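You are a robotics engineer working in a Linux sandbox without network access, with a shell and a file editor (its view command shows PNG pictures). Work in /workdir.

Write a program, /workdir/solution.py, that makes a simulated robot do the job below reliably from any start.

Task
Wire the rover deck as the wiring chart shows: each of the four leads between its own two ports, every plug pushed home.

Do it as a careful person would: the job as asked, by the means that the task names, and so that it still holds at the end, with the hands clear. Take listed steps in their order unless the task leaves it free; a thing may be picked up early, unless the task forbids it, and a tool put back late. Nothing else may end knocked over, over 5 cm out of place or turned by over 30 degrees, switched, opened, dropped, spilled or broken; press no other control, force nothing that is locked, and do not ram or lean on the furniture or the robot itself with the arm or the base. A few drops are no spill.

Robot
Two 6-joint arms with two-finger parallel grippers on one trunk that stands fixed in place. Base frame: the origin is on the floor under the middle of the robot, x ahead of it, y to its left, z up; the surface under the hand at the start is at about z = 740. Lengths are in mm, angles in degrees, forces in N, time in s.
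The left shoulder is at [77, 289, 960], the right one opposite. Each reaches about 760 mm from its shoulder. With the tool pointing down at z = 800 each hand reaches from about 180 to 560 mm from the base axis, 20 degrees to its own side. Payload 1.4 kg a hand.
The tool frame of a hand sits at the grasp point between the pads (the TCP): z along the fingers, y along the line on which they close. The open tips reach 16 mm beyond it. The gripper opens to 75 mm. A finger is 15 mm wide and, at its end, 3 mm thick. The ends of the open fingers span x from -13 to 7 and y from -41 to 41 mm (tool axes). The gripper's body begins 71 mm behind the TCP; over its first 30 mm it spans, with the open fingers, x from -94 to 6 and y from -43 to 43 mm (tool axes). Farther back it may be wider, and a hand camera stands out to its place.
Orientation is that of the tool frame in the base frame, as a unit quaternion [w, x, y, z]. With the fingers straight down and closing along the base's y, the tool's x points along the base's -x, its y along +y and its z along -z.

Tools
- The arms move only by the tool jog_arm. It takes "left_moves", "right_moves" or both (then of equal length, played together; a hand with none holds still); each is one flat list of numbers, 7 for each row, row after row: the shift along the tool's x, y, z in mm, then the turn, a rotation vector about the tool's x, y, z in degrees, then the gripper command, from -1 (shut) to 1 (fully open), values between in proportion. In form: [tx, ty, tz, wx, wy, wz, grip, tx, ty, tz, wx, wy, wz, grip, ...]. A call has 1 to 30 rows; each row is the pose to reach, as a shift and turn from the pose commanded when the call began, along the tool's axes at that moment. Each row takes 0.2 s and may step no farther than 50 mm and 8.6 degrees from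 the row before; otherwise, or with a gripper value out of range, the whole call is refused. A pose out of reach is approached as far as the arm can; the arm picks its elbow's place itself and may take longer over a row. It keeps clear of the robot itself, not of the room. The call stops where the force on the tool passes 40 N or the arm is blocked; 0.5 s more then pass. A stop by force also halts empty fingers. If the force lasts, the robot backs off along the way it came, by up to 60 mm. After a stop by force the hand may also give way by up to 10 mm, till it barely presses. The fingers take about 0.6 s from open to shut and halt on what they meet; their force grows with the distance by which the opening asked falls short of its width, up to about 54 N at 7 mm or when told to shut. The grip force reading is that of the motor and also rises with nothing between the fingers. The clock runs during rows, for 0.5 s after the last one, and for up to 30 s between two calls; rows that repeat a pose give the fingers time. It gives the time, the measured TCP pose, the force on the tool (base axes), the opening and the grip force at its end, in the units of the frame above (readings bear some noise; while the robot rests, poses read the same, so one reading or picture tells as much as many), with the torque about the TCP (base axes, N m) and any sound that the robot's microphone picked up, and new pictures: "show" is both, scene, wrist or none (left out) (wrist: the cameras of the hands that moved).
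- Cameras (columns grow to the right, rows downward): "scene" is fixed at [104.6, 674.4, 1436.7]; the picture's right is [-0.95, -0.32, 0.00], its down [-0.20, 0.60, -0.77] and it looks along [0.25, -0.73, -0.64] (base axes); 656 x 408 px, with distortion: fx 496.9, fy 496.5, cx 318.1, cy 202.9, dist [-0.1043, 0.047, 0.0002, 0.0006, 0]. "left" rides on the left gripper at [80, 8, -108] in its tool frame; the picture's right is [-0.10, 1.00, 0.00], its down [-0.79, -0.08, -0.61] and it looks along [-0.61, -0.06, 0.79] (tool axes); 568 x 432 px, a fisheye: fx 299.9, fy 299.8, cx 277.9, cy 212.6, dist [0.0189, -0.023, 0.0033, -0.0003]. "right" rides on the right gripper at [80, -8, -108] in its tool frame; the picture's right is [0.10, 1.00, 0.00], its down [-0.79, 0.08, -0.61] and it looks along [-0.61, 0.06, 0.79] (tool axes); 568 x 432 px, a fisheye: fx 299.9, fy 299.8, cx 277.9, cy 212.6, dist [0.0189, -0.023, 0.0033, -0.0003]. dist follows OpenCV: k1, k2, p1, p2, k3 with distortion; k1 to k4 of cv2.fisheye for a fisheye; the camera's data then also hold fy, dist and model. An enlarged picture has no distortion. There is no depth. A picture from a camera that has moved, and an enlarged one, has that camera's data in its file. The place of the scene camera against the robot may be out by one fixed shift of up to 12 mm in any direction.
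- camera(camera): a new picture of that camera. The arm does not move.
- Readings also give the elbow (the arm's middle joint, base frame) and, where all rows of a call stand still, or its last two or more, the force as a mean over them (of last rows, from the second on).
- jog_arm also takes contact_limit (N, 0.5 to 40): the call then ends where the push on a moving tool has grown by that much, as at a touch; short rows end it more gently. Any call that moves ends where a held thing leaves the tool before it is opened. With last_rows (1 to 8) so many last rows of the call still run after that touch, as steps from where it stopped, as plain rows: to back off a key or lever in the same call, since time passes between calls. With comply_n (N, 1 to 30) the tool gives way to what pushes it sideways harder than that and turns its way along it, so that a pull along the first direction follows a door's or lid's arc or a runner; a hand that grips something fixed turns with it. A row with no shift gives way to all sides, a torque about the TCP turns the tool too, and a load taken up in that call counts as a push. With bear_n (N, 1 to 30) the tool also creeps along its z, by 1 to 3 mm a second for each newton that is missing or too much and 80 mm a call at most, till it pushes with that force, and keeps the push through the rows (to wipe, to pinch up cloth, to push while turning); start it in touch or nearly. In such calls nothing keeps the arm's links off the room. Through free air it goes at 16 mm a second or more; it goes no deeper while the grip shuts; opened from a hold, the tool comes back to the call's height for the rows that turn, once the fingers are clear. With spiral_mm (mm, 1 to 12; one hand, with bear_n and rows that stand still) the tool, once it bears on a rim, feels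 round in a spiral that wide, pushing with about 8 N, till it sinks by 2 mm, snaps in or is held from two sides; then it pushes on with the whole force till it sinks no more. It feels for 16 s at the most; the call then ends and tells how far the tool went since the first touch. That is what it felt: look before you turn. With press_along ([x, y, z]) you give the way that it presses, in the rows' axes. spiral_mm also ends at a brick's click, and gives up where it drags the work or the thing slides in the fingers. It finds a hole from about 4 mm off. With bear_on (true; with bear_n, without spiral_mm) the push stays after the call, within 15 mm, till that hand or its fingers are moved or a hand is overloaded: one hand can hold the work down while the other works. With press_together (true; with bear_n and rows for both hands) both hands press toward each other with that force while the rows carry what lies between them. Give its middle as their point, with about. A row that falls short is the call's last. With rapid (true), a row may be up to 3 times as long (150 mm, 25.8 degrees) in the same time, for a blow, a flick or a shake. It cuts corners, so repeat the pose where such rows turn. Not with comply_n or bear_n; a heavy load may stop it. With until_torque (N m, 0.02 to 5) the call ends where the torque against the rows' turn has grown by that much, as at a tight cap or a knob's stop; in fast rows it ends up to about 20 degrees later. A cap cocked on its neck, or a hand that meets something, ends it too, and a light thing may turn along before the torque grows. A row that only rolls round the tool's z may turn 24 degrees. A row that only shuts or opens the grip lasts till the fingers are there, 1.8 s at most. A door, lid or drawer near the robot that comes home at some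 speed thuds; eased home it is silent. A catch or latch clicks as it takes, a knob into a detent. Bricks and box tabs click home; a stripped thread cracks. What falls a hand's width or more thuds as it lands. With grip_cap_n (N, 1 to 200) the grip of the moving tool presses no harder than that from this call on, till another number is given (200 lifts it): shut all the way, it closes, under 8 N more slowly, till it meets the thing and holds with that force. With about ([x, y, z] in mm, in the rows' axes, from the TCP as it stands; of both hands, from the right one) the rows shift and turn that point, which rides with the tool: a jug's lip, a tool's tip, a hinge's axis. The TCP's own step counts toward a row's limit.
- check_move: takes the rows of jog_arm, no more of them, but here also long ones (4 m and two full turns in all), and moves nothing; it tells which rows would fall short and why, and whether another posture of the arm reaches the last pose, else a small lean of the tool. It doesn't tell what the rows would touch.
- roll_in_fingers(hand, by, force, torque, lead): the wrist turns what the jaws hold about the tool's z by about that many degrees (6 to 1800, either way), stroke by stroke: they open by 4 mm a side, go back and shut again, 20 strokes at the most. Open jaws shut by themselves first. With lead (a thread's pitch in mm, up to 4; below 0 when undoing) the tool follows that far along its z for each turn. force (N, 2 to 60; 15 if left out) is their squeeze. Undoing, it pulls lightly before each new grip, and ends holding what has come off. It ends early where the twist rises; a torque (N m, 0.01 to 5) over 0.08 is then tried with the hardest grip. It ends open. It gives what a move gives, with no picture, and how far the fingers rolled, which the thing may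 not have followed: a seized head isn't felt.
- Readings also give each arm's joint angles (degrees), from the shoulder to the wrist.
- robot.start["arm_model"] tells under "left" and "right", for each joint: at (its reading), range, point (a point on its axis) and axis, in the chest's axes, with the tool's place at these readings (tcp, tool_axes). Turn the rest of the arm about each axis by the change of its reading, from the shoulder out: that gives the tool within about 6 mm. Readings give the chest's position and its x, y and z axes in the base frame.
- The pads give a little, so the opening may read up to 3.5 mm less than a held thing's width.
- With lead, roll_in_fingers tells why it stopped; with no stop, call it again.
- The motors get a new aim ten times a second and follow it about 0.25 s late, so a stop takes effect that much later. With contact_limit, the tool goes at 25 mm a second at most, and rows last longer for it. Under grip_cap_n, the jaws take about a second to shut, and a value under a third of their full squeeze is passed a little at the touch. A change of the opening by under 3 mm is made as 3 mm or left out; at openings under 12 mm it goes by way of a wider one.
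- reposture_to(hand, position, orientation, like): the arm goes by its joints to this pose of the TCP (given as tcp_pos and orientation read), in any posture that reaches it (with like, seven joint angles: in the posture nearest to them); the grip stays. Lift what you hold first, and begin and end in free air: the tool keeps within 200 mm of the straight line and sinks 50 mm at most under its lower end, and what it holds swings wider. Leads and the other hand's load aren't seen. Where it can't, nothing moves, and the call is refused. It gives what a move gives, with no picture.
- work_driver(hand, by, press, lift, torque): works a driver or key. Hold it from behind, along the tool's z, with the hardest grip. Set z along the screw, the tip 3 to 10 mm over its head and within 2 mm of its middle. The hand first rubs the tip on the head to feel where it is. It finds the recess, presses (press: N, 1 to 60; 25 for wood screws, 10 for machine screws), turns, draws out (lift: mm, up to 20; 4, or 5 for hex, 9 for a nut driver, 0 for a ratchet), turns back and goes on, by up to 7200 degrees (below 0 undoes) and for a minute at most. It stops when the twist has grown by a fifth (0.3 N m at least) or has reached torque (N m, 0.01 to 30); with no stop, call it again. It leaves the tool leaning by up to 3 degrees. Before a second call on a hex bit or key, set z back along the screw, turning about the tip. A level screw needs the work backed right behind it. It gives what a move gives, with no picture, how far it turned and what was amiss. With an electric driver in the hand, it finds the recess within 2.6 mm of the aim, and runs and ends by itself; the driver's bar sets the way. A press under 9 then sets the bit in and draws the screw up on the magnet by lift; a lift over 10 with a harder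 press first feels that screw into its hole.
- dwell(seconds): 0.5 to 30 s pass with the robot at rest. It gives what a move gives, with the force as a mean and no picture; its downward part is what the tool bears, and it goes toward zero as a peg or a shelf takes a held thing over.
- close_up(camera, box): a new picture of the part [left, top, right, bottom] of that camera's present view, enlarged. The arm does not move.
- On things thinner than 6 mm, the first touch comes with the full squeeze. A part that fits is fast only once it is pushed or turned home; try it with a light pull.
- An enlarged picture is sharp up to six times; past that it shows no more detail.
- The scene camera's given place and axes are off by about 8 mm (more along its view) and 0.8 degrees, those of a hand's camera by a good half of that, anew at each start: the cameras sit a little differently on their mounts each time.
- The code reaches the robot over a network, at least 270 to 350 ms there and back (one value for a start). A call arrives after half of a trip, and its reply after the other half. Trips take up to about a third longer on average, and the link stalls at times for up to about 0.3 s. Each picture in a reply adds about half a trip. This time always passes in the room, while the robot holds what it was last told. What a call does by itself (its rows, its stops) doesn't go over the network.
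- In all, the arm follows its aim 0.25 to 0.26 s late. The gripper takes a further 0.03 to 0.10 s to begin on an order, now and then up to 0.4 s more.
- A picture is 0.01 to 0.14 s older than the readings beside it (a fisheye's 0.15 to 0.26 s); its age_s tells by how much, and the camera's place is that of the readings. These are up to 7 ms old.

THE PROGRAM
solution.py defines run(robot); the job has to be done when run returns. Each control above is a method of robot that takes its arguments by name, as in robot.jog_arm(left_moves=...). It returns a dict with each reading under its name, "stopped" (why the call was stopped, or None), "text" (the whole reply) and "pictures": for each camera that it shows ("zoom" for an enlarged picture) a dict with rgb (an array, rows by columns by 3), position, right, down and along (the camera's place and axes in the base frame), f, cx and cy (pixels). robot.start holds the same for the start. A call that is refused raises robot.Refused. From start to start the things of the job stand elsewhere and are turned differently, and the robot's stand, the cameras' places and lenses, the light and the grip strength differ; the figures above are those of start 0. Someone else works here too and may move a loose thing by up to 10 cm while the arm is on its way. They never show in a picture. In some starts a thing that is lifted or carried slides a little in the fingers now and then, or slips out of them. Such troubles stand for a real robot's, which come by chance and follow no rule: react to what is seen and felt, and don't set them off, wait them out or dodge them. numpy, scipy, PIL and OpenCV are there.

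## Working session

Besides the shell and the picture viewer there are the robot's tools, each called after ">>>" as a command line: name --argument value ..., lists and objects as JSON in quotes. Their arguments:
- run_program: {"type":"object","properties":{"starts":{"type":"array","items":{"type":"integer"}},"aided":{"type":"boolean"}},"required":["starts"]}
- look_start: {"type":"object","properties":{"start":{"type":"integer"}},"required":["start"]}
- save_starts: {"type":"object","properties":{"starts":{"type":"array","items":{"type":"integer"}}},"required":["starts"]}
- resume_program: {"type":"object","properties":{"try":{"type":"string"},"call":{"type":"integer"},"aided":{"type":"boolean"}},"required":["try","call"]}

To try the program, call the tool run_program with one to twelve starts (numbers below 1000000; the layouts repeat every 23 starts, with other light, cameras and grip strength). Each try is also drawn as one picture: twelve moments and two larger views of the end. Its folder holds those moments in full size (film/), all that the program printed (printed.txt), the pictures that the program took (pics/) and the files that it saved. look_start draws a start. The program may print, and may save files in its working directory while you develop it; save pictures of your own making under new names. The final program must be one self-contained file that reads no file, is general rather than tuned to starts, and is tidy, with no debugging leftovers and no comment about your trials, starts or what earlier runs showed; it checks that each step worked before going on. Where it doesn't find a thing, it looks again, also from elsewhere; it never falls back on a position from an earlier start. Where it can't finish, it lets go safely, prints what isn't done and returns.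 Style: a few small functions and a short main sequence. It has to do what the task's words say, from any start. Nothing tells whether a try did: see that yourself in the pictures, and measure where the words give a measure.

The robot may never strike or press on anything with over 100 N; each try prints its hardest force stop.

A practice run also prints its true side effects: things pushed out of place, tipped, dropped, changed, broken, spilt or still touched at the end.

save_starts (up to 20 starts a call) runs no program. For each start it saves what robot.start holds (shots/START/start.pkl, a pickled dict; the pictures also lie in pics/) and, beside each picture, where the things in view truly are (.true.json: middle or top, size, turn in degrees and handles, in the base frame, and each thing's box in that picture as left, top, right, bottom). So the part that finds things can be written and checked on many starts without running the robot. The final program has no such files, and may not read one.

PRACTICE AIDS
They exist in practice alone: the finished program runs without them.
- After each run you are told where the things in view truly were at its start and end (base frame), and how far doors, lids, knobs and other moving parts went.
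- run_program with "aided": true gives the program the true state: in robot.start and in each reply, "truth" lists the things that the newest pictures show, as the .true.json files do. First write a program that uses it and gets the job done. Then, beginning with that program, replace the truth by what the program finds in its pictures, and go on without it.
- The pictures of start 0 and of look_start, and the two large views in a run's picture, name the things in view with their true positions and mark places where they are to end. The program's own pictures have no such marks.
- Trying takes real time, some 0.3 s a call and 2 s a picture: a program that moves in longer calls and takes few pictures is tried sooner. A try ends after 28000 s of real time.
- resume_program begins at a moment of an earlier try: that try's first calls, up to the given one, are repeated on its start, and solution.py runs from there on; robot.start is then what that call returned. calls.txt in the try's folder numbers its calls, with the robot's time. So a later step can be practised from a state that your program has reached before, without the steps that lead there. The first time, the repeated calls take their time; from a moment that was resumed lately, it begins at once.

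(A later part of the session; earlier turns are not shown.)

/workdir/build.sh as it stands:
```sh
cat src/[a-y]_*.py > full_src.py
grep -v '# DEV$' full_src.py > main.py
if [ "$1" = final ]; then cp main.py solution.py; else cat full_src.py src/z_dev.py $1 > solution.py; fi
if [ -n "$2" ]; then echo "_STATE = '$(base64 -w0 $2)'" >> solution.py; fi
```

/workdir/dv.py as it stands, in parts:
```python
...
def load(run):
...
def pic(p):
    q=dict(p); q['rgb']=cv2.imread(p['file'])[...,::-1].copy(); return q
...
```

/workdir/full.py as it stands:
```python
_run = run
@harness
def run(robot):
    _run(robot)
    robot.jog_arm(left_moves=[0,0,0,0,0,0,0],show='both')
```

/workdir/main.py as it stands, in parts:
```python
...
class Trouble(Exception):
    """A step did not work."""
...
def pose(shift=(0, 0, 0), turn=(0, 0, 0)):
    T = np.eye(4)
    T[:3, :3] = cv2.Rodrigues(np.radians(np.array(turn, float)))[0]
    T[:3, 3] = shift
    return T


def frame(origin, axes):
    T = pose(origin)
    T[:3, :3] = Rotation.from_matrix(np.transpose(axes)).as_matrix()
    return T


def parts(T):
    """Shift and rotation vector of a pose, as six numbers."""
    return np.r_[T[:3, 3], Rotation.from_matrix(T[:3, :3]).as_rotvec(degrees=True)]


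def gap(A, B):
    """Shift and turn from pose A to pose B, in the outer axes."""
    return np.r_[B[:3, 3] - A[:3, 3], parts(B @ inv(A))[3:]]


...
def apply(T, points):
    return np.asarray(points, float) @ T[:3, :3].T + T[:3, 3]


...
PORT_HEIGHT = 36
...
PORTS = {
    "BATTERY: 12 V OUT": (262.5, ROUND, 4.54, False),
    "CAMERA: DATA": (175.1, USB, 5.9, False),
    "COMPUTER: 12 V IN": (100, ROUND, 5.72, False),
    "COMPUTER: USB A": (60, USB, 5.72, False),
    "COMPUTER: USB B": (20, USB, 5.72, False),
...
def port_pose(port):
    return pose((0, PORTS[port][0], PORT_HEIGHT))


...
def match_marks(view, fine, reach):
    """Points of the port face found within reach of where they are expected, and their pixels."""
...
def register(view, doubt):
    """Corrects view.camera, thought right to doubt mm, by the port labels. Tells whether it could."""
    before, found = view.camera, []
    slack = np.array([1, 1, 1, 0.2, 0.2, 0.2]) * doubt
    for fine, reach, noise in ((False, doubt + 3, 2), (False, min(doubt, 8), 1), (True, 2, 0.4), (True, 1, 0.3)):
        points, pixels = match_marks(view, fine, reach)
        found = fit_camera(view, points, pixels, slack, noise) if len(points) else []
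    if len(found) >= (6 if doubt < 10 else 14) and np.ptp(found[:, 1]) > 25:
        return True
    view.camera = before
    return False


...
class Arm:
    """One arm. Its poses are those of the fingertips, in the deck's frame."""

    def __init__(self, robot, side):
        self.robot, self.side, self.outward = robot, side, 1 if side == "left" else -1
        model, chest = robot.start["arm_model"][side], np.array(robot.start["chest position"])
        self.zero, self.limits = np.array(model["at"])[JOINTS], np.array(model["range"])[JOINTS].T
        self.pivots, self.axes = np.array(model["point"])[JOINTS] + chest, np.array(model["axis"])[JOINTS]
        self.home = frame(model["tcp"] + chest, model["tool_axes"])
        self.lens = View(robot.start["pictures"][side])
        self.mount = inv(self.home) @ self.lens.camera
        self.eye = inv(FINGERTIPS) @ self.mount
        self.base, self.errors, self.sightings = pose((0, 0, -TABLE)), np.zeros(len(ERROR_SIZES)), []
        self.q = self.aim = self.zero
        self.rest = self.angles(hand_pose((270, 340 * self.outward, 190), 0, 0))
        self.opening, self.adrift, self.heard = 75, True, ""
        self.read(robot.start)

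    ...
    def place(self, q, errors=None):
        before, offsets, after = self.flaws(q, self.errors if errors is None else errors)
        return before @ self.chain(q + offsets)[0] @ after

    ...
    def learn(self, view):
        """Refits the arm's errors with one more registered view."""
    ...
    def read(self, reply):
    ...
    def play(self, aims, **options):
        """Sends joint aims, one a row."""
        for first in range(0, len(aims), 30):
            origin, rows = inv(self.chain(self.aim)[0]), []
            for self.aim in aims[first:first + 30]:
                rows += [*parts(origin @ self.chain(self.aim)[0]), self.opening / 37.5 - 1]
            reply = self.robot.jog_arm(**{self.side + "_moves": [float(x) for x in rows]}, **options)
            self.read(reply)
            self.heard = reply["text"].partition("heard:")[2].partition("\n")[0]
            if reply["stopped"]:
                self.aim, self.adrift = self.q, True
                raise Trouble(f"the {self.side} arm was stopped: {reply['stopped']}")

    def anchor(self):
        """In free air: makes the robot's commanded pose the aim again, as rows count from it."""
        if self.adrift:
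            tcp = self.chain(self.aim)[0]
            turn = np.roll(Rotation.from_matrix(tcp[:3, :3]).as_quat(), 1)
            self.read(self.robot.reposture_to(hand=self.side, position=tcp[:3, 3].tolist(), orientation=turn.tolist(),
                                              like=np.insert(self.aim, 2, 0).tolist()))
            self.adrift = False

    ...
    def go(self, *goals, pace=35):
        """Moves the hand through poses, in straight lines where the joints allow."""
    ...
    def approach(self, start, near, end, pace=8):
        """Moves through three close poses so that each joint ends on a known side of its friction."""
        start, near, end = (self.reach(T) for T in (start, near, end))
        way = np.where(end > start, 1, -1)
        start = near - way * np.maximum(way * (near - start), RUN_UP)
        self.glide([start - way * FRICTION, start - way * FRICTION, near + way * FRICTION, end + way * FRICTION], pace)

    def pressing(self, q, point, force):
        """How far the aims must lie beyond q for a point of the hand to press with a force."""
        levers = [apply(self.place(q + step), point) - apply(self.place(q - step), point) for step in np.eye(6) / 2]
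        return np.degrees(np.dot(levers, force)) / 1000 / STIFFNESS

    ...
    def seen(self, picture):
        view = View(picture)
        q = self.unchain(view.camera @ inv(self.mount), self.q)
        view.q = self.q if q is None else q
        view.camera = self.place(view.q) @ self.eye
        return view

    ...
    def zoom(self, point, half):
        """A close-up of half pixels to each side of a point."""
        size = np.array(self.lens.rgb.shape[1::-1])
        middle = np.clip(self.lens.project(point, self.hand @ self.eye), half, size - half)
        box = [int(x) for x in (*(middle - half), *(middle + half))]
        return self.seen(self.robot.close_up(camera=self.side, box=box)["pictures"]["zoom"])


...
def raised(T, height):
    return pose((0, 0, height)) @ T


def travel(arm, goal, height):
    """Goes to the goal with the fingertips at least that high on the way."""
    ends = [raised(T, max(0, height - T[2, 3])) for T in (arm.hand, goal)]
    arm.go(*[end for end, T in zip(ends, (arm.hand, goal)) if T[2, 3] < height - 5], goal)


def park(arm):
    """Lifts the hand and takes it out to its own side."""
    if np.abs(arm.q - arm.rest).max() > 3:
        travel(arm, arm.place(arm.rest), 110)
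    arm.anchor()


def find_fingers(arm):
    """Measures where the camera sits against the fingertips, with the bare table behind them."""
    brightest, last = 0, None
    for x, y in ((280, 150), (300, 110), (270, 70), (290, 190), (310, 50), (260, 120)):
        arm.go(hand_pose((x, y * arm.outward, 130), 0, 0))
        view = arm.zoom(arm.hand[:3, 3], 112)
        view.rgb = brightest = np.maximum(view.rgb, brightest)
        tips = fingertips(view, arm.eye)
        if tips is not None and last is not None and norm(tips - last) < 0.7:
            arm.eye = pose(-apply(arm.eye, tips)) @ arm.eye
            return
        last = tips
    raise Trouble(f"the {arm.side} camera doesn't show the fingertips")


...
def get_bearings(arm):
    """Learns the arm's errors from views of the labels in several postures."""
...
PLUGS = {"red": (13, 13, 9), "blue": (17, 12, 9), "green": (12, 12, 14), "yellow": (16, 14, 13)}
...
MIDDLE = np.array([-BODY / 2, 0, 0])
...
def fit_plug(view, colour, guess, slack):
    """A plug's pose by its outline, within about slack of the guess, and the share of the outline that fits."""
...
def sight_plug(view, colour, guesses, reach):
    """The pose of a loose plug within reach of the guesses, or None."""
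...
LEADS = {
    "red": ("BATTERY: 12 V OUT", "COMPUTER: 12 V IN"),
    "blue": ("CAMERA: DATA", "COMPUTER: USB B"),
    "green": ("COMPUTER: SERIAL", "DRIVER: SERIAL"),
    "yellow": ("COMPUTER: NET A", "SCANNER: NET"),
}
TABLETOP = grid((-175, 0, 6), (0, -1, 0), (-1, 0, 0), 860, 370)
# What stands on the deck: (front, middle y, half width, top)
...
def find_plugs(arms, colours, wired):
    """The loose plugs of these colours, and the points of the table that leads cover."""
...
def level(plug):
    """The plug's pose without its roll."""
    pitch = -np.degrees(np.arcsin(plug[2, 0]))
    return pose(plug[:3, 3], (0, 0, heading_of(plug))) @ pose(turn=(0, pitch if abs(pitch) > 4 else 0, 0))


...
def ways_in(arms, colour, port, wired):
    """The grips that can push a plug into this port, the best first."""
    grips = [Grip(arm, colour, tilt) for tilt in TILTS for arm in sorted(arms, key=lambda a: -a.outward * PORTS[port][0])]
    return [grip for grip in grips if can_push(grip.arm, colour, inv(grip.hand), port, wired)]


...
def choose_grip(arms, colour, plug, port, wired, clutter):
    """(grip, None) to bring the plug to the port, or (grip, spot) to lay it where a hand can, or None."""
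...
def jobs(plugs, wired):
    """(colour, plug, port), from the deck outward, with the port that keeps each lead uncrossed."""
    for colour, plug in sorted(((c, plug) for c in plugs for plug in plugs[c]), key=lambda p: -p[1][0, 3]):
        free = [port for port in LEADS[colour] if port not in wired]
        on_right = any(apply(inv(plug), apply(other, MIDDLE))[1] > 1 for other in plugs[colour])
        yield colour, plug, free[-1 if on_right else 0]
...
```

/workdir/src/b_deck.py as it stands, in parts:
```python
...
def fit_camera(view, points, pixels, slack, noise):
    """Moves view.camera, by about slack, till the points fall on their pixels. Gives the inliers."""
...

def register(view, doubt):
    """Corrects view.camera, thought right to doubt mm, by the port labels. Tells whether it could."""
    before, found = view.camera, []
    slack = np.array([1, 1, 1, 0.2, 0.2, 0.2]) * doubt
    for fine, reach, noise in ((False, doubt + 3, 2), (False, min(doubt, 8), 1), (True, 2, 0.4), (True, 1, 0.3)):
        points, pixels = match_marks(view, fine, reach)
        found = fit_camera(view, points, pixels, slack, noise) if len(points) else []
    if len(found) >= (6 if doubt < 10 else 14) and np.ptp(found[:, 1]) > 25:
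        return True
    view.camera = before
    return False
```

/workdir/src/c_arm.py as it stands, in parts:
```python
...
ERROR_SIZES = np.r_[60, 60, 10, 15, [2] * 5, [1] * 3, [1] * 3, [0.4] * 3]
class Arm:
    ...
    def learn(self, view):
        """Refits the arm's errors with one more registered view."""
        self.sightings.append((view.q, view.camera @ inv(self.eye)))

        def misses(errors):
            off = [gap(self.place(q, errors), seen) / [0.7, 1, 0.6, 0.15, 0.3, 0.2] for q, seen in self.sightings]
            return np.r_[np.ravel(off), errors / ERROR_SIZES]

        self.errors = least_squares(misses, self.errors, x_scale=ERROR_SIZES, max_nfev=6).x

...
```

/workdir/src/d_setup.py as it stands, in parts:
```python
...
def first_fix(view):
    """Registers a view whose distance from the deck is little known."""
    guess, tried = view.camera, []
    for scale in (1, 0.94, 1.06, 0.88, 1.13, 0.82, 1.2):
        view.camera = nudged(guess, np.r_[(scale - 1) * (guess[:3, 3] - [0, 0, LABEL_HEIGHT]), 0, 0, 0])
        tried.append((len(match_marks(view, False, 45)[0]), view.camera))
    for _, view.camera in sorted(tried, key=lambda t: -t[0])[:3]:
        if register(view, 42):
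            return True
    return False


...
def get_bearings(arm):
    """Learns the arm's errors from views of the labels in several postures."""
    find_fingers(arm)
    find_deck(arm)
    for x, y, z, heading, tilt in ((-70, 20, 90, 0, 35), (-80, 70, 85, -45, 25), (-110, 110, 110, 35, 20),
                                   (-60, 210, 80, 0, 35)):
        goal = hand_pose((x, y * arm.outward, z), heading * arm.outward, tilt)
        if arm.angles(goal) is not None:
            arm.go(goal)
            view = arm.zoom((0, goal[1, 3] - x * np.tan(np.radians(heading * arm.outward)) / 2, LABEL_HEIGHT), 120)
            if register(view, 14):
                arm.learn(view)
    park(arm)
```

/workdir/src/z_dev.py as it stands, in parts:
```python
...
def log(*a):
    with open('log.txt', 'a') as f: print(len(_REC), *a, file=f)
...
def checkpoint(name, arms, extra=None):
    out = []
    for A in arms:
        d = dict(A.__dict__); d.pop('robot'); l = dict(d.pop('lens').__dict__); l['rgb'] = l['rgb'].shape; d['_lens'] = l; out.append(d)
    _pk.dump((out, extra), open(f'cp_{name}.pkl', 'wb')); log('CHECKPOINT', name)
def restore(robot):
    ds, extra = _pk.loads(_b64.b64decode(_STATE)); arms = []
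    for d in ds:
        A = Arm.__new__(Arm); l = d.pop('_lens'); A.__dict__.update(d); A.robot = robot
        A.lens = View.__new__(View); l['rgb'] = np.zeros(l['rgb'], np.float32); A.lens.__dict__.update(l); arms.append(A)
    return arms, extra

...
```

View /workdir/v/m.png

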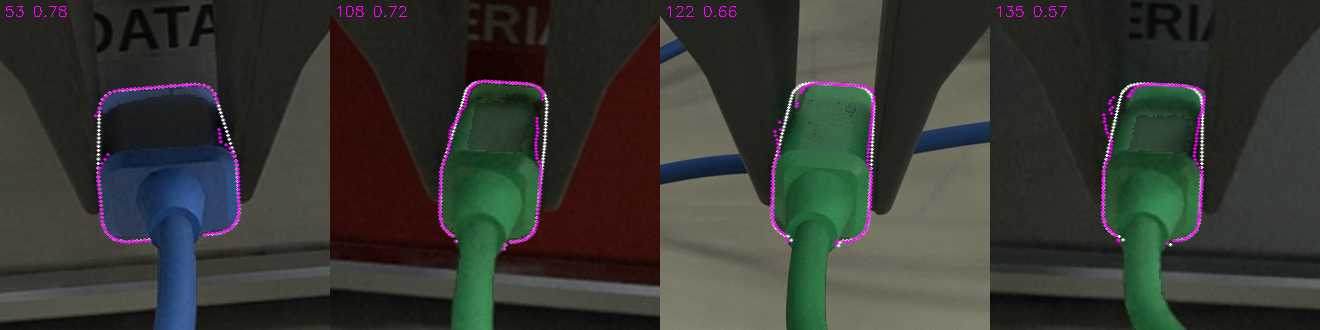

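```bash
cd /workdir && python3 - <<'E'
p='src/c_arm.py'; s=open(p).read()
s=s.replace('''    """One arm. Its poses are those of the fingertips, in the deck's frame."""

''','''    """One arm. Its poses are those of the fingertips, in the deck's frame."""

    stops = 0       # a stop of either arm makes the robot forget the commanded pose of both

''')
s=s.replace('self.opening, self.adrift, self.heard = 75, True, ""','self.opening, self.anchored, self.heard = 75, None, ""')
s=s.replace('self.aim, self.adrift = self.q, True','self.aim, Arm.stops = self.q, Arm.stops + 1')
s=s.replace('if self.adrift:','if self.anchored != Arm.stops:').replace('self.adrift = False','self.anchored = Arm.stops')
open(p,'w').write(s)

p='src/d_setup.py'; s=open(p).read()
s=s.replace('''    ends = [raised(T, max(0, height''','''    arm.anchor()
    ends = [raised(T, max(0, height''')
s=s.replace('''        travel(arm, arm.place(arm.rest), 110)
    arm.anchor()
''','''        travel(arm, arm.place(arm.rest), 110)
''')
s=s.replace('''    brightest, last = 0, None
''','''    brightest, last = 0, None
    arm.anchor()
''')
open(p,'w').write(s)

p='src/b_deck.py'; s=open(p).read()
s=s.replace('''    for fine, reach, noise in ((False, doubt + 3, 2), (False, min(doubt, 8), 1), (True, 2, 0.4), (True, 1, 0.3)):
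''','''    rough = [(False, doubt + 3, 2), (False, 8, 1)] if doubt > 8 else [(True, doubt, 1)]
    for fine, reach, noise in rough + [(True, 2, 0.4), (True, 1, 0.3)]:
''')
open(p,'w').write(s)

p='src/z_dev.py'; s=open(p).read()
s=s.replace("A.robot = robot\n","A.robot = robot; A.anchored = None\n")
open(p,'w').write(s)
E
cat > src/g_work.py <<'E'
# ---------------------------------------------------------------- handling a plug

CARRY = 62          # height of the fingertips on the way
HOME = -1.8         # a plug whose body is nearer to the port face than this is home


def close_on(grip, colour):
    grip.arm.grip(0)
    log('width', grip.arm.width)  # DEV
    if abs(grip.arm.width - PLUGS[colour][0]) > 2.2:
        raise Trouble(f"the fingers did not close on the {colour} plug's sides")


def pick(grip, colour, plug):
    """Takes a plug off the table."""
    arm = grip.arm
    arm.opening = grip.opening
    travel(arm, raised(level(plug) @ grip.hand, 38), 90)
    for reach, heights in ((24, (30, 18, 12)), (6, (17, 7, 0))):
        view = arm.zoom(apply(plug, MIDDLE), 50 + reach)
        plug = sight_plug(view, colour, [plug @ pose(MIDDLE, (0, 0, turn)) @ pose(-MIDDLE) for turn in (0, -15, 15)], reach)
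        if plug is None:
            raise Trouble(f"the {colour} plug is not where it was")
        log('pick', parts(plug), 'hand', gap(level(plug) @ grip.hand, arm.hand)[:3])  # DEV
        arm.approach(*[raised(level(plug) @ grip.hand, height) for height in heights])
    log('down', gap(level(plug) @ grip.hand, arm.hand)[:3], arm.force)  # DEV
    close_on(grip, colour)
    arm.go(raised(arm.hand, CARRY - 15))


def plug_in_hand(view, arm, colour, held):
    """The plug's pose in the hand, which was about held."""
    hand = view.camera @ inv(arm.eye)
    plug, share = fit_plug(view, colour, hand @ held, np.array([2, 1, 2, 1.5, 5, 1.5]))
    log('held %.2f' % share, parts(inv(plug) @ hand), arm.width)  # DEV
    if share < 0.4 or arm.width < PLUGS[colour][0] - 3:
        raise Trouble(f"the {colour} plug is not in the hand")
    return inv(hand) @ plug


def let_go(arm, colour):
    """Opens the fingers a little and draws them up and away."""
    arm.grip(PLUGS[colour][0] + 14)
    here = arm.hand
    back = pose((-8, 0, 0)) if here[0, 3] > -50 and here[2, 3] > 20 else pose()
    arm.go(back @ raised(here, 25), back @ back @ raised(here, 45))


def lay_down(grip, colour, spot):
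    hand = spot @ grip.hand
    travel(grip.arm, raised(hand, 15), CARRY)
    grip.arm.approach(raised(hand, 15), raised(hand, 8), raised(hand, 1.5))
    let_go(grip.arm, colour)


def port_view(arm, port):
    """A registered close-up of a port with the labels beside it."""
    y = PORTS[port][0]
    for half, doubt in ((130, 5), (165, 9)):
        view = arm.zoom((0, y - np.sign(y) * 35 * (abs(y) > 200), PORT_HEIGHT), half)
        if register(view, doubt):
            return view
    raise Trouble(f"the labels at {port} can't be read")


def at_port(arm, colour, held, port):
    """Where the held plug is seen to be from its port, and its pose in the hand."""
    view = port_view(arm, port)
    held = plug_in_hand(view, arm, colour, held)
    plug = inv(port_pose(port)) @ view.camera @ inv(arm.eye) @ held
    log('at', parts(plug), 'model', gap(port_pose(port), arm.hand @ held)[:3], arm.force)  # DEV
    return plug, held


def line_up(arm, colour, held, port):
    """Brings the nose just before its hole. Gives the room left, and the plug's pose in the hand."""
    nose, aim = PLUGS[colour][2], port_pose(port)

    def short(distance):
        return pose((-nose - distance, 0, 0)) @ aim @ inv(held)

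    for attempt in range(6):
        room = 3 if attempt else 8
        arm.approach(short(room + 16), short(room + 6), short(room))
        plug, held = at_port(arm, colour, held, port)
        miss = apply(plug, (nose, 0, 0)) + [room, 0, 0]
        if attempt and norm(miss[1:] - [0, 0.5]) < 0.5 + 0.2 * attempt:
            return room - miss[0], held
        aim = pose(([0, 0, 0.5] - miss) * (1 if attempt < 2 else 0.7)) @ aim
    raise Trouble(f"the {colour} plug can't be lined up with {port}")


def push(arm, held, force, room=0, depth=0):
    """Closes the room, presses the plug on by depth with that force and eases off. Tells whether it snapped."""
    ahead = (arm.reach(pose((5, 0, 0)) @ arm.hand) - arm.q) / 5
    harder = arm.pressing(arm.q, held[:3, 3], (force, 0, 0))
    ramp = list(np.linspace(0, 1, int(force / 5) + 2)[1:])
    rows = [(0, 0), (0, 0), (0, 0.05), *zip(ramp, ramp), (1, 1), (1, 1), *[(1, share) for share in ramp[-2::-1] + [0]]]
    try:
        arm.play([arm.aim + ahead * (room + depth * way) + harder * share for way, share in rows])
    except Trouble:
        pass
    log('push', force, arm.heard)  # DEV
    return "snap" in arm.heard


def push_home(arm, colour, held, port, depth=0):
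    for force in (27, 33, 38, 43):
        snapped = push(arm, held, force, depth=depth)
        plug, held = at_port(arm, colour, held, port)
        if snapped or plug[0, 3] > HOME:
            return
        depth = 0


def plug_in(arm, colour, held, port):
    """Carries the held plug to its port and pushes it home."""
    nose = PLUGS[colour][2]
    travel(arm, pose((-nose - 40, 0, 0)) @ port_pose(port) @ inv(held), CARRY)
    for _ in range(3):
        room, held = line_up(arm, colour, held, port)
        if push(arm, held, 18, room + 0.5, nose - 3):
            return
        plug, held = at_port(arm, colour, held, port)
        if plug[0, 3] > 1.5 - nose:
            return push_home(arm, colour, held, port, 3)
    raise Trouble(f"the {colour} plug does not enter {port}")


def inspect(arms, port, wired):
    """The pose of the right plug in a port, or None."""
    colour = COLOURS[port]
    grip = ways_in(arms, colour, port, {})[0]
    park(arms[grip.arm is arms[0]])
    grip.arm.opening = 60
    travel(grip.arm, pose((-22, 0, 48)) @ port_pose(port) @ grip.hand, 70)
    view = port_view(grip.arm, port)
    fits = [fit_plug(view, colour, port_pose(port) @ pose((-out, 0, 0)), np.array([3, 0.2, 0.2, 5, 1, 1]))
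            for out in range(0, PLUGS[colour][2] + 1, 4)]
    plug, share = max(fits, key=lambda fit: fit[1])
    log('inspect', port, '%.2f' % share, gap(port_pose(port), plug))  # DEV
    grip.arm.learn(view)
    return plug if share > 0.5 else None


def wire(arms, colour, plug, port, grip, spot):
    """Puts the plug into the port, or lays it down on the spot."""
    arm = grip.arm
    log('JOB', colour, port, parts(plug), arm.side, parts(grip.hand), None if spot is None else parts(spot))  # DEV
    park(arms[arm is arms[0]])
    try:
        pick(grip, colour, plug)
        if spot is not None:
            return lay_down(grip, colour, spot)
        held = inv(grip.hand)
        held = plug_in_hand(arm.zoom(apply(arm.hand @ held, MIDDLE), 55), arm, colour, held)
        plug_in(arm, colour, held, port)
    except Trouble as trouble:
        print("Trying again:", trouble)
        log('TROUBLE', trouble)  # DEV
        if arm.width > 6 and arm.opening == 0 and arm.hand[2, 3] > 20:
            arm.go(pose((-25, 0, 0)) @ arm.hand)
            return lay_down(grip, colour, level(plug))
    let_go(arm, colour)


def wire_all(arms, wired):
    for turn in range(12):
        checkpoint(str(turn), arms, wired)  # DEV
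        open_leads = {colour: sum(port not in wired for port in ports) for colour, ports in LEADS.items()}
        colours = [c for c in LEADS if open_leads[c] == 1] or [c for c in LEADS if open_leads[c]]
        if not colours:
            break
        try:
            plugs, clutter = find_plugs(arms, colours, wired)
            for colour, plug, port in jobs(plugs, wired):
                way = choose_grip(arms, colour, plug, port, wired, clutter)
                if way is not None:
                    wire(arms, colour, plug, port, *way)
                    if way[1] is None:
                        plug = inspect(arms, port, wired)
                        if plug is not None:
                            wired[port] = plug
                    break
            else:
                raise Trouble("no loose plug can be taken")
        except Trouble as trouble:
            print("Trying again:", trouble)
            log('TROUBLE', trouble)  # DEV
            break  # DEV
    for arm in arms:
        park(arm)


def run(robot):
    arms = [Arm(robot, side) for side in ("left", "right")]
    for arm in arms:
        park(arm)
    for arm in arms:
        get_bearings(arm)
        log(arm.errors)  # DEV
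    wire_all(arms, {})


E
python3 - <<'E'
p='/workdir/src/f_plan.py'; s=open(p).read()
s=s.replace('TABLETOP = grid','COLOURS = {port: colour for colour, ports in LEADS.items() for port in ports}\nTABLETOP = grid')
open(p,'w').write(s)
E
sh build.sh full.py; cat > t9.py <<'E'
from dv import *
from main import *
st,rec=load('019')
ds,_=pickle.load(open('runs/019_start0/cp_0.pkl','rb')); arms=[]
for d in ds:
    A=Arm.__new__(Arm); A.__dict__.update(d); arms.append(A)
for n,a in ((45,0),(53,0),(70,0),(100,1),(108,1),(135,1),(161,1),(165,1),(167,1),(189,0)):
    A=arms[a]; A.read(rec[n-1][2]); v=A.seen(pic(rec[n-1][2]['pictures']['zoom'])); c0=v.camera
    ok=register(v,5); print(n,ok,gap(c0@inv(A.eye),v.camera@inv(A.eye)),len(match_marks(v,True,1)[0]),v.rgb.shape)
E
python3 t9.py
```

```text
Traceback (most recent call last):
  File "/workdir/t9.py", line 8, in <module>
    A=arms[a]; A.read(rec[n-1][2]); v=A.seen(pic(rec[n-1][2]['pictures']['zoom'])); c0=v.camera
               ~~~~~~^^^^^^^^^^^^^
  File "/workdir/main.py", line 333, in read
    tcp = pose(reply[self.side + "_tcp_pos"])
               ~~~~~^^^^^^^^^^^^^^^^^^^^^^^^
KeyError: 'left_tcp_pos'
```

```bash
cd /workdir && sed -i "s/A.read(rec\[n-1\]\[2\])/A.read(rec[n-2][2])/" t9.py && python3 t9.py
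```

```text
45 True [ 0.49 -2.11  0.53 -0.37 -1.03 -0.05] 11 (568, 568, 3)
53 True [ 0.41 -2.2   0.33 -0.52 -0.9  -0.34] 6 (568, 568, 3)
70 True [ 0.41 -0.7   0.05 -0.07  0.01 -0.44] 19 (568, 568, 3)
100 True [-2.16  0.66  1.53  0.16 -0.58 -0.04] 8 (568, 568, 3)
108 True [-2.05  0.43  0.9   0.22 -0.59  0.24] 6 (568, 568, 3)
135 True [-0.85 -0.35 -0.75  0.27 -0.65  0.42] 14 (568, 568, 3)
161 True [-2.03  2.64  2.29  0.15 -0.   -0.52] 6 (568, 568, 3)
165 True [-1.46  2.3   2.16  0.24 -0.   -0.1 ] 6 (568, 568, 3)
167 False [ 0.  0.  0. -0. -0. -0.] 0 (568, 568, 3)
189 False [ 0.  0.  0.  0.  0. -0.] 0 (568, 568, 3)
```

```bash
cd /workdir && python3 - <<'E'
p='src/b_deck.py'; s=open(p).read()
a=s.index('def register(')
s=s[:a]+'''def register(view, doubt, least):
    """Corrects view.camera, thought right to doubt mm, by the port labels, if it finds at least that many marks."""
    before, found = view.camera, []
    slack = np.array([1, 1, 1, 0.2, 0.2, 0.2]) * doubt
    rough = [(False, doubt + 3, 2), (False, min(doubt, 8), 1)] if doubt > 4 else [(True, doubt, 0.7)]
    for fine, reach, noise in rough + [(True, 2, 0.4), (True, 1, 0.3)]:
        points, pixels = match_marks(view, fine, reach)
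        found = fit_camera(view, points, pixels, slack, noise) if len(points) else []
    log('reg', len(found)) if doubt < 10 else 0  # DEV
    if len(found) < least:
        view.camera = before
    return len(found) >= least


'''
open(p,'w').write(s)
p='src/d_setup.py'; s=open(p).read()
s=s.replace('register(view, 42)','register(view, 42, 14)').replace('register(view, 14)','register(view, 14, 14)')
open(p,'w').write(s)
p='src/c_arm.py'; s=open(p).read()
s=s.replace('''        """Refits the arm's errors with one more registered view."""''','''        """Refits the arm's errors with one more registered view, which counts the most."""''')
s=s.replace('return np.r_[np.ravel(off), errors / ERROR_SIZES]','return np.r_[np.ravel(off), 2 * off[-1], errors / ERROR_SIZES]')
open(p,'w').write(s)
p='src/g_work.py'; s=open(p).read()
a=s.index('def port_view('); b=s.index('    held = plug_in_hand(view, arm, colour, held)\n    plug = inv(port')
s=s[:a]+'''def port_view(arm, port, half):
    """A close-up of a port with the labels beside it."""
    y = PORTS[port][0]
    return arm.zoom((0, y - np.sign(y) * 35 * (abs(y) > 200), PORT_HEIGHT), half)


def hover(arm, port, hand):
    """Goes over the hand's pose at a port, and learns the arm's errors there. Gives the view."""
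    for back, up in ((25, 55), (50, 75), (70, 45)):
        travel(arm, pose((-back, 0, up)) @ hand, 70)
        view = port_view(arm, port, 135)
        if register(view, 9, 7):
            arm.learn(view)
            return view
    raise Trouble(f"the labels at {port} can't be read")


def at_port(arm, colour, held, port):
    """Where the held plug is seen to be from its port, and its pose in the hand."""
    view = port_view(arm, port, 135)
    register(view, 2.5, 2)
'''+s[b:]
s=s.replace('''    travel(arm, pose((-nose - 40, 0, 0)) @ port_pose(port) @ inv(held), CARRY)
''','''    hover(arm, port, port_pose(port) @ inv(held))
    arm.go(pose((-nose - 25, 0, 8)) @ port_pose(port) @ inv(held))
''')
s=s.replace('''    travel(grip.arm, pose((-22, 0, 48)) @ port_pose(port) @ grip.hand, 70)
    view = port_view(grip.arm, port)
''','''    view = hover(grip.arm, port, port_pose(port) @ grip.hand)
''').replace("    grip.arm.learn(view)\n","")
open(p,'w').write(s)
E
sh build.sh full.py
```

```text
(no output)
```

>>> run_program --starts '[1,2,3]'

```text
start 1: the program ran to its end; ended at 386 s after 222 calls; force stops 0; side effects: none; picture: runs/020_start1/film.png
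truly, at the start (base frame, mm): red deck lead middle [391.0, 102.0, 743.0]; red plug middle [366.0, 15.0, 746.0], turned 146.0 degrees; red plug middle [404.0, -11.0, 746.0], turned 146.0 degrees; blue deck lead middle [418.0, 193.0, 743.0]; blue plug middle [419.0, 81.0, 746.0], turned -168.0 degrees; blue plug middle [463.0, 91.0, 746.0], turned -168.0 degrees; green deck lead middle [439.0, -215.0, 743.0]; green plug middle [469.0, -105.0, 746.0], turned -29.0 degrees; green plug middle [511.0, -127.0, 746.0], turned -27.0 degrees; yellow deck lead middle [383.0, -204.0, 744.0]; yellow plug middle [376.0, -83.0, 747.0], turned -4.0 degrees; yellow plug middle [421.0, -86.0, 747.0], turned -9.0 degrees; gps receiver middle [460.0, 470.0, 748.0], turned -90.0 degrees; teal mailer right inner wall middle [424.0, 567.0, 741.0], turned to 0.0 degrees (shut 90.0, open 0.0); teal mailer right front ear middle [341.0, 641.0, 741.0], turned to -0.0 degrees (shut 90.0, open 0.0); teal mailer right wall top middle [424.0, 599.0, 741.0], turned to 0.0 degrees (shut 90.0, open 0.0)
truly, at the end (base frame, mm): red deck lead middle [445.0, -40.0, 743.0]; red plug middle [336.0, -52.0, 746.0], turned 85.0 degrees; red plug middle [430.0, -170.0, 747.0], turned 144.0 degrees; blue deck lead middle [413.0, 47.0, 760.0]; blue plug middle [513.0, -30.0, 777.0], turned -90.0 degrees; blue plug middle [516.0, 125.0, 776.0], turned -89.0 degrees; green deck lead middle [413.0, -147.0, 760.0]; green plug middle [518.0, -70.0, 776.0], turned -90.0 degrees; green plug middle [518.0, -222.0, 776.0], turned -91.0 degrees; yellow deck lead middle [383.0, -204.0, 743.0]; yellow plug middle [376.0, -83.0, 747.0], turned -4.0 degrees; yellow plug middle [421.0, -86.0, 747.0], turned -8.0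 degrees; gps receiver middle [460.0, 470.0, 748.0], turned -90.0 degrees; teal mailer right inner wall middle [424.0, 567.0, 741.0], turned to 0.0 degrees (shut 90.0, open 0.0); teal mailer right wall top middle [424.0, 599.0, 741.0], turned to 0.0 degrees (shut 90.0, open 0.0); teal mailer right front ear middle [341.0, 641.0, 741.0], turned to -0.0 degrees (shut 90.0, open 0.0)
truly, parts that move: teal mailer right inner wall turns from 90 (shut) to 0 (open) degrees: 0 at the start, 0 to 0 on the way, 0 at the end; teal mailer right front ear turns from 90 (shut) to 0 (open) degrees: -0 at the start, -0 to -0 on the way, -0 at the end; teal mailer right wall top turns from 90 (shut) to 0 (open) degrees: 0 at the start, 0 to 0 on the way, 0 at the end
Trying again: the left arm can't reach that far

start 2: the program ran to its end; ended at 423 s after 237 calls; force stops 0; side effects: none; picture: runs/020_start2/film.png
truly, at the start (base frame, mm): red deck lead middle [265.0, 289.0, 743.0]; red plug middle [258.0, 177.0, 746.0], turned -172.0 degrees; red plug middle [303.0, 184.0, 746.0], turned -172.0 degrees; blue deck lead middle [459.0, 196.0, 743.0]; blue plug middle [382.0, 115.0, 746.0], turned 149.0 degrees; blue plug middle [421.0, 91.0, 746.0], turned 148.0 degrees; green deck lead middle [426.0, -199.0, 743.0]; green plug middle [369.0, -101.0, 746.0], turned 19.0 degrees; green plug middle [412.0, -86.0, 746.0], turned 19.0 degrees; yellow deck lead middle [281.0, -132.0, 743.0]; yellow plug middle [279.0, -9.0, 747.0], turned -10.0 degrees; yellow plug middle [324.0, -17.0, 747.0], turned -10.0 degrees
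truly, at the end (base frame, mm): red deck lead middle [244.0, 286.0, 743.0]; red plug middle [257.0, 177.0, 746.0], turned -166.0 degrees; red plug middle [269.0, 180.0, 746.0], turned -166.0 degrees; blue deck lead middle [364.0, 147.0, 762.0]; blue plug middle [466.0, 69.0, 776.0], turned -88.0 degrees; blue plug middle [465.0, 224.0, 776.0], turned -86.0 degrees; green deck lead middle [277.0, -84.0, 746.0]; green plug middle [374.0, -29.0, 747.0], turned -65.0 degrees; green plug middle [383.0, -46.0, 747.0], turned -68.0 degrees; yellow deck lead middle [280.0, -131.0, 743.0]; yellow plug middle [279.0, -9.0, 747.0], turned -10.0 degrees; yellow plug middle [324.0, -16.0, 747.0], turned -11.0 degrees; gps receiver middle [410.0, 570.0, 748.0], turned -90.0 degrees; teal mailer right inner wall middle [374.0, 667.0, 741.0], turned to 0.0 degrees (shut 90.0, open 0.0); teal mailer right wall top middle [374.0, 699.0, 741.0], turned to 0.0 degrees (shut 90.0, open 0.0)
truly, parts that move: teal mailer right inner wall turns from 90 (shut) to 0 (open) degrees: 0 at the start, 0 to 0 on the way, 0 at the end; teal mailer right wall top turns from 90 (shut) to 0 (open) degrees: 0 at the start, 0 to 0 on the way, 0 at the end; teal mailer right front ear turns from 90 (shut) to 0 (open) degrees: -0 at the start, -0 to -0 on the way, -0 at the end
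Trying again: the blue plug does not enter COMPUTER: USB B
Trying again: the right arm can't reach that far

start 3: the program ran to its end; ended at 800 s after 464 calls; force stops 0; side effects: none; picture: runs/020_start3/film.png
truly, at the start (base frame, mm): red deck lead middle [305.0, 217.0, 743.0]; red plug middle [254.0, 118.0, 746.0], turned 165.0 degrees; red plug middle [298.0, 106.0, 746.0], turned 165.0 degrees; blue deck lead middle [399.0, 209.0, 743.0]; blue plug middle [367.0, 102.0, 746.0], turned 175.0 degrees; blue plug middle [413.0, 99.0, 746.0], turned 175.0 degrees; green deck lead middle [456.0, -168.0, 743.0]; green plug middle [403.0, -67.0, 746.0], turned 16.0 degrees; green plug middle [447.0, -55.0, 746.0], turned 16.0 degrees; yellow deck lead middle [247.0, -140.0, 743.0]; yellow plug middle [282.0, -22.0, 747.0], turned -28.0 degrees; yellow plug middle [323.0, -44.0, 747.0], turned -28.0 degrees; gps receiver middle [410.0, 570.0, 748.0], turned -90.0 degrees
truly, at the end (base frame, mm): red deck lead middle [286.0, 224.0, 745.0]; red plug middle [270.0, 121.0, 746.0], turned -171.0 degrees; red plug middle [307.0, 109.0, 749.0], turned 180.0 degrees; blue deck lead middle [363.0, 147.0, 757.0]; blue plug middle [466.0, 70.0, 776.0], turned -90.0 degrees; blue plug middle [465.0, 224.0, 776.0], turned -86.0 degrees; green deck lead middle [384.0, -52.0, 771.0]; green plug middle [465.0, -122.0, 776.0], turned -101.0 degrees; green plug middle [468.0, 30.0, 776.0], turned -90.0 degrees; yellow deck lead middle [358.0, -110.0, 759.0]; yellow plug middle [468.0, -10.0, 775.0], turned -90.0 degrees; yellow plug middle [468.0, -210.0, 776.0], turned -90.0 degrees; gps receiver middle [410.0, 570.0, 748.0], turned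 -90.0 degrees; teal mailer right inner wall middle [373.0, 667.0, 741.0], turned to 0.0 degrees (shut 90.0, open 0.0); teal mailer right wall top middle [373.0, 699.0, 741.0], turned to 0.0 degrees (shut 90.0, open 0.0)
truly, parts that move: teal mailer right inner wall turns from 90 (shut) to 0 (open) degrees: 0 at the start, 0 to 0 on the way, 0 at the end; teal mailer right wall top turns from 90 (shut) to 0 (open) degrees: 0 at the start, 0 to 0 on the way, 0 at the end; teal mailer right outer wall turns from 90 (shut) to 0 (open) degrees: -0 at the start, -0 to -0 on the way, -0 at the end
Trying again: the green plug is not in the hand
Trying again: the yellow plug is not in the hand
Trying again: the red plug does not enter BATTERY: 12 V OUT
Trying again: the red plug does not enter BATTERY: 12 V OUT
Trying again: the red plug can't be lined up with BATTERY: 12 V OUT
```

```bash
cd /workdir; cat > lg.sh <<'E'
# usage: sh lg.sh NNN_startS [grep-pattern] [width]
cat runs/$1*/log.txt | sed 's/  */ /g; s/\[ /[/g; s/ \]/]/g; s/\.\([0-9]\)[0-9]\b/.\1/g; s/ ; the commanded pose is now the measured one//; s/; the commanded pose is now the measured one//; s/COMPUTER: //' | grep -E "${2:-.}" | cut -c1-${3:-130}
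E
for s in 1 2 3; do echo == $s; sh lg.sh 020_start$s 'JOB|push|inspect|TROUBLE|real' 90; done
```

```text
== 1
50 JOB green DRIVER: SERIAL [-16.4 -59.7 6.1 -0.1 -0.9 62.4] right [-21. 0. -2.7 -3.8 146.
73 JOB green DRIVER: SERIAL [-22.1 -59.9 5.8 -0.3 0.7 40.5] right [-21. 0. -4.5 0. 147. 0.
90 push 18 
92 push 27 snap
98 inspect DRIVER: SERIAL 1.0 [0.3 -0.0 0.0 -0.3 0.1 -0.2]
101 JOB green SERIAL [-70.9 -103.5 5.7 -0.8 0.5 54.5] right [-21. 0. -4.5 0. 147. 0.] None
121 push 18 
127 push 18 snap
131 inspect SERIAL 1.0 [-0.2 0.0 0.0 1.7 -0.1 -0.6]
141 JOB blue CAMERA: DATA [-63.9 130.1 6.0 0.8 -1. -78.0] left [-21. 0. -4.5 0. 147. 0.] N
157 push 18 
159 push 27 snap
165 inspect CAMERA: DATA 1.0 [-0.0 0.0 0.2 -0.4 -1.3 -0.5]
168 JOB blue USB B [-93.6 107.1 5.9 0.8 0.0 -48.2] left [-21. 0. -4.5 0. 147. 0.] None
188 push 18 
190 push 27 
195 inspect USB B 0.9 [-0.9 -0.1 -0.0 1.4 1.0 0.6]
201 JOB red BATTERY: 12 V OUT [-29.5 -63.0 6.5 -0.3 0.1 -114.] right [-7. 0. -1.4 -154.0 -
220 TROUBLE the left arm can't reach that far
222 real time 634.2525424957275 cpu 13.970682047 {'reposture_to': (6, 4), 'jog_arm': (116,
== 2
57 JOB blue CAMERA: DATA [-67.3 33.1 5.8 0.3 1.1 -121.7] left [-17. 0. -4.5 0. 180. 0.] [-
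85 JOB green DRIVER: SERIAL [-67.5 -131.8 5.6 -2.0 0.0 108.3] right [-17. 0. -4.5 0. 180. 
111 JOB blue CAMERA: DATA [-81.1 -4.8 5.8 0.6 0.5 -52.3] left [-21. 0. -4.5 0. 147. 0.] No
129 push 18 
131 push 27 snap
137 inspect CAMERA: DATA 1.0 [-0.1 -0.2 0.2 -0.2 -0.6 1.0]
140 JOB blue USB B [-113.8 12.9 5.8 0.8 0.1 -67.4] left [-21. 0. -4.5 0. 147. 0.] None
156 push 18 
170 push 18 
180 push 18 
181 TROUBLE the blue plug does not enter USB B
188 inspect USB B 0.0 [0. 0. 0. 0. 0. 0.]
191 JOB blue USB B [-115.5 18.0 5.8 0.7 0.1 -67.3] left [-21. 0. -4.5 0. 147. 0.] None
211 push 18 
219 push 18 
221 push 27 snap
226 inspect USB B 1.0 [0.0 -0.3 0.3 0.5 -0.6 1.4]
235 TROUBLE the right arm can't reach that far
237 real time 651.4139468669891 cpu 15.689274246 {'camera': (14, 22), 'jog_arm': (124, 485
== 3
50 JOB green DRIVER: SERIAL [-34.2 -100.2 5.7 -1.4 0.4 105.4] right [-17. 0. -2.7 -0. 179.
76 JOB green DRIVER: SERIAL [-60.3 -74.2 5.8 -3.1 -0.5 35.4] right [-21. 0. -4.5 0. 147. 0
85 TROUBLE the green plug is not in the hand
92 inspect DRIVER: SERIAL 0.0 [0. 0. 0. 0. 0. 0.]
103 JOB green DRIVER: SERIAL [-62.8 -64.9 5.3 -1.2 2.3 30.1] right [-21. 0. -4.5 0. 147. 0
122 push 18 
124 push 27 
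126 push 33 
128 push 38 
130 push 43 
136 inspect DRIVER: SERIAL 0.9 [-1.7 -0.0 -0.1 7.7 0.7 0.9]
139 JOB green SERIAL [-52.9 -100.6 5.8 -0.1 0.6 55.5] right [-21. 0. -4.5 0. 147. 0.] None
161 push 18 
163 push 27 snap
168 inspect SERIAL 1.0 [-0.1 -0.0 0.0 0.2 -0.3 0.2]
178 JOB blue CAMERA: DATA [-69.4 41.3 6.1 -0.5 -0.4 -95.7] left [-21. 0. -4.5 0. 147. 0.] 
194 push 18 snap
198 inspect CAMERA: DATA 0.9 [-0.8 -0.0 0.1 -1.4 -0.7 -0.3]
201 JOB blue USB B [-110.7 79.5 5.9 0.5 0.1 -57.5] left [-21. 0. -4.5 0. 147. 0.] None
217 push 18 
219 push 27 snap
224 inspect USB B 1.0 [0.5 -0.0 0.0 -0.2 -0.1 -0.2]
230 JOB yellow SCANNER: NET [-155.6 -77.8 7.1 0.2 -0.3 57.3] right [-21. 0. -5.5 0. 147. 0
244 TROUBLE the yellow plug is not in the hand
251 inspect SCANNER: NET 0.0 [0. 0. 0. 0. 0. 0.]
258 JOB yellow SCANNER: NET [-151.2 -56.9 7.0 0.0 -0.0 67.0] right [-21. 0. -5.5 0. 147. 0
277 push 18 
279 push 27 snap
285 inspect SCANNER: NET 1.0 [0.5 0.0 0.0 0.8 0.0 0.2]
288 JOB yellow NET A [-197.9 -58.7 6.8 0.5 1.1 76.8] right [-21. 0. -5.5 0. 147. 0.] None
306 push 18 snap
310 inspect NET A 1.0 [-0.6 -0.2 0.2 0.1 -0.8 0.0]
316 JOB red BATTERY: 12 V OUT [-184.0 50.1 6.3 0.9 0.3 -84.2] left [-21. 0. -5. 0. 147. 0.
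338 push 18 
352 push 18 
362 push 18 
363 TROUBLE the red plug does not enter BATTERY: 12 V OUT
370 inspect BATTERY: 12 V OUT 0.0 [0. 0. 0. 0. 0. 0.]
374 JOB red BATTERY: 12 V OUT [-181.3 48.8 6. 1.5 1.6 -84.6] left [-21. 0. -5. 0. 147. 0.]
398 push 18 
406 push 18 
420 push 18 
421 TROUBLE the red plug does not enter BATTERY: 12 V OUT
428 inspect BATTERY: 12 V OUT 0.0 [0. 0. 0. 0. 0. 0.]
432 JOB red BATTERY: 12 V OUT [-182.3 46.4 5.3 11.0 -3.6 -87.8] left [-21. 0. -5. 0. 147. 
455 TROUBLE the red plug can't be lined up with BATTERY: 12 V OUT
462 inspect BATTERY: 12 V OUT 0.0 [0. 0. 0. 0. 0. 0.]
464 real time 1389.3923735618591 cpu 28.02299688 {'camera': (16, 23), 'close_up': (189, 26
```

```bash
cd /workdir && sh lg.sh 020_start1 '^(1[0-2][0-9]|1[789][0-9]) (at|push|reg|REPLY)' 100 | awk '/ reg /{r=$3;next}{print $0, "r" r}'; echo; sh lg.sh 020_start2 '^(1[4-8][0-9]|2[01][0-9]) (at|push|reg|REPLY)' 100 | awk '/ reg /{r=$3;next}{print $0, "r" r}'
```

```text
114 at [-22.5 -0.3 1.6 -0.5 0.1 -0.9] model [-21.9 -1.5 0.9] [-3.5 -2. 0.3] r20
116 at [-17.6 1.0 1.1 -0.2 -0.1 0.5] model [-16.9 -0.0 0.2] [-5.5 -2.9 0.6] r20
118 at [-16.3 1.5 0.7 0.0 -0.5 0.2] model [-15.6 0.2 0.1] [-2.9 -1. -0.5] r19
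120 at [-17.3 -0.8 -0.1 -0.0 0.3 0.3] model [-16.7 -2.0 -1.0] [-3.1 -2.1 0.7] r20
121 push 18  r20
122 at [-15.1 -5.0 -8.7 -0.8 2.2 0.1] model [-13.8 -6.2 -8.6] [-2.7 0.1 -0.5] r20
124 at [-22.4 0. 1.5 -0.4 0.2 0.6] model [-21.8 -0.6 2.2] [-6.1 -2.2 1.] r20
126 at [-18.1 -0.2 1.1 0.0 0.1 0.3] model [-17.5 -1.2 0.6] [-5. -2.9 -1.2] r20
127 REPLY None ['heard: snap'] r20
127 push 18 snap r20
181 at [-14.2 2.7 1.9 0.5 -1.2 0.2] model [-14. 3.1 1.9] [-3.6 3.3 -0.1] r19
183 at [-13.2 2.1 -0.4 -0.9 -0.4 0.5] model [-13.6 1.6 -0.2] [-4.5 3.3 1.4] r19
185 at [-11.1 -0.0 2.5 -0.4 -0.6 1.9] model [-11.2 0. 2.4] [-3.5 3.5 0.2] r18
187 at [-10.9 -0.8 0.1 0.1 -0.8 1.6] model [-11.2 -1.2 -0.1] [-6.5 5.2 -0.2] r19
188 push 18  r19
189 at [-1.7 -0.4 0.5 0.0 4.6 1.7] model [-0.9 -0.3 1.0] [-0.9 2.7 0.1] r18
190 push 27  r18
191 at [-1.0 -0.3 0.3 0.3 4. 0.7] model [-0.1 -0.2 0.2] [-8.1 7.7 2.7] r18

153 at [-16.8 0.2 0.1 0.0 -0.2 -0.6] model [-17.2 1. 1.3] [-3. 1.6 1.3] r19
155 at [-11.5 -0.3 0.1 -0.1 -0.2 -0.5] model [-11.8 0.6 1.2] [-2.6 2.2 0.4] r17
156 push 18  r17
157 at [-9.9 0.4 -1.8 0.6 0.9 -1.2] model [-9.8 1.7 -0.9] [-6. 2.9 1.] r17
159 at [-15.4 0.5 -0.6 0.1 0.0 0.0] model [-15.6 1.3 0.3] [-2.8 0.9 0.8] r18
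161 at [-13.0 -0.5 0.0 0.5 -0.3 -0.4] model [-13.5 0.4 1.1] [-2.2 1.9 0.8] r17
163 at [-11.6 -0.7 1.8 -0.3 0.2 -0.2] model [-12.1 0.1 2.8] [-3. 1.8 0.7] r18
165 at [-11.9 1.0 -0.4 0.1 -0.1 -0.2] model [-12.1 1.7 1.2] [-0.3 -2. 0.1] r17
167 at [-12.7 -1.4 0.6 0.3 -0.1 -0.5] model [-13.1 -0.3 1.9] [-2.2 2.5 0.1] r17
169 at [-12.7 1.5 0.4 0.0 -0.4 -0.3] model [-13.3 2.5 1.2] [-5. 2.7 0.2] r17
170 push 18  r17
171 at [-9.7 3.3 -3.0 0.0 1.5 -0.8] model [-9.9 4.3 -1.8] [-2.6 0.6 1.3] r18
173 at [-17.1 0.6 -2.3 0.5 -0.0 -0.3] model [-17.6 1.6 -1.1] [-3.8 3. 0.8] r19
175 at [-11.4 -0.9 2.4 0.5 0.2 -0.1] model [-11.7 -0.0 3.3] [-3.2 2.6 1.] r18
177 at [-11.6 0.6 -0.8 0.1 -0.1 -0.5] model [-12.2 1.8 0.1] [-4.2 2.7 0.9] r16
179 at [-12.2 0.0 0.9 0.0 -1.0 -0.1] model [-12.3 1.0 2.0] [-1.9 2.6 0.7] r18
180 push 18  r18
181 at [-9.9 1.5 -1.8 0.1 1.1 -0.9] model [-10.0 2.7 -0.5] [-2.3 -0.7 -0.2] r17
204 at [-16.5 0.0 -0.5 0. 0.3 -0.3] model [-16.7 1.0 0.5] [-2.6 0.8 0.6] r19
206 at [-12.3 -0.6 1.6 0.1 -0.3 -0.3] model [-12.5 0.5 2.8] [-2.4 1.8 0.1] r18
208 at [-11.8 0.6 -0.4 -0.3 -0.7 -0.4] model [-12.2 1.9 0.5] [-3.5 0.7 0.8] r18
210 at [-11.8 0.3 0.0 -0.0 -0.5 -0.0] model [-12.3 1.1 1.0] [-4.6 2.6 1.3] r18
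211 push 18  r18
212 at [-9.4 0.2 -1.0 0.8 0.8 -0.8] model [-8.8 1.6 -0.0] [-1.7 -0.4 1.6] r17
214 at [-17.9 0.1 -2.3 0.5 0.1 -0.1] model [-18.1 1.2 -1.2] [-1.9 1.2 1.5] r19
216 at [-11.5 0.1 2.2 0.2 -0. -0.2] model [-11.9 1.1 3.3] [-2.6 1.2 0.4] r18
218 at [-11.7 -0.6 0.5 0.2 -0.1 -0.2] model [-11.9 0.7 1.4] [-3.6 2. 1.6] r17
219 push 18  r17
```

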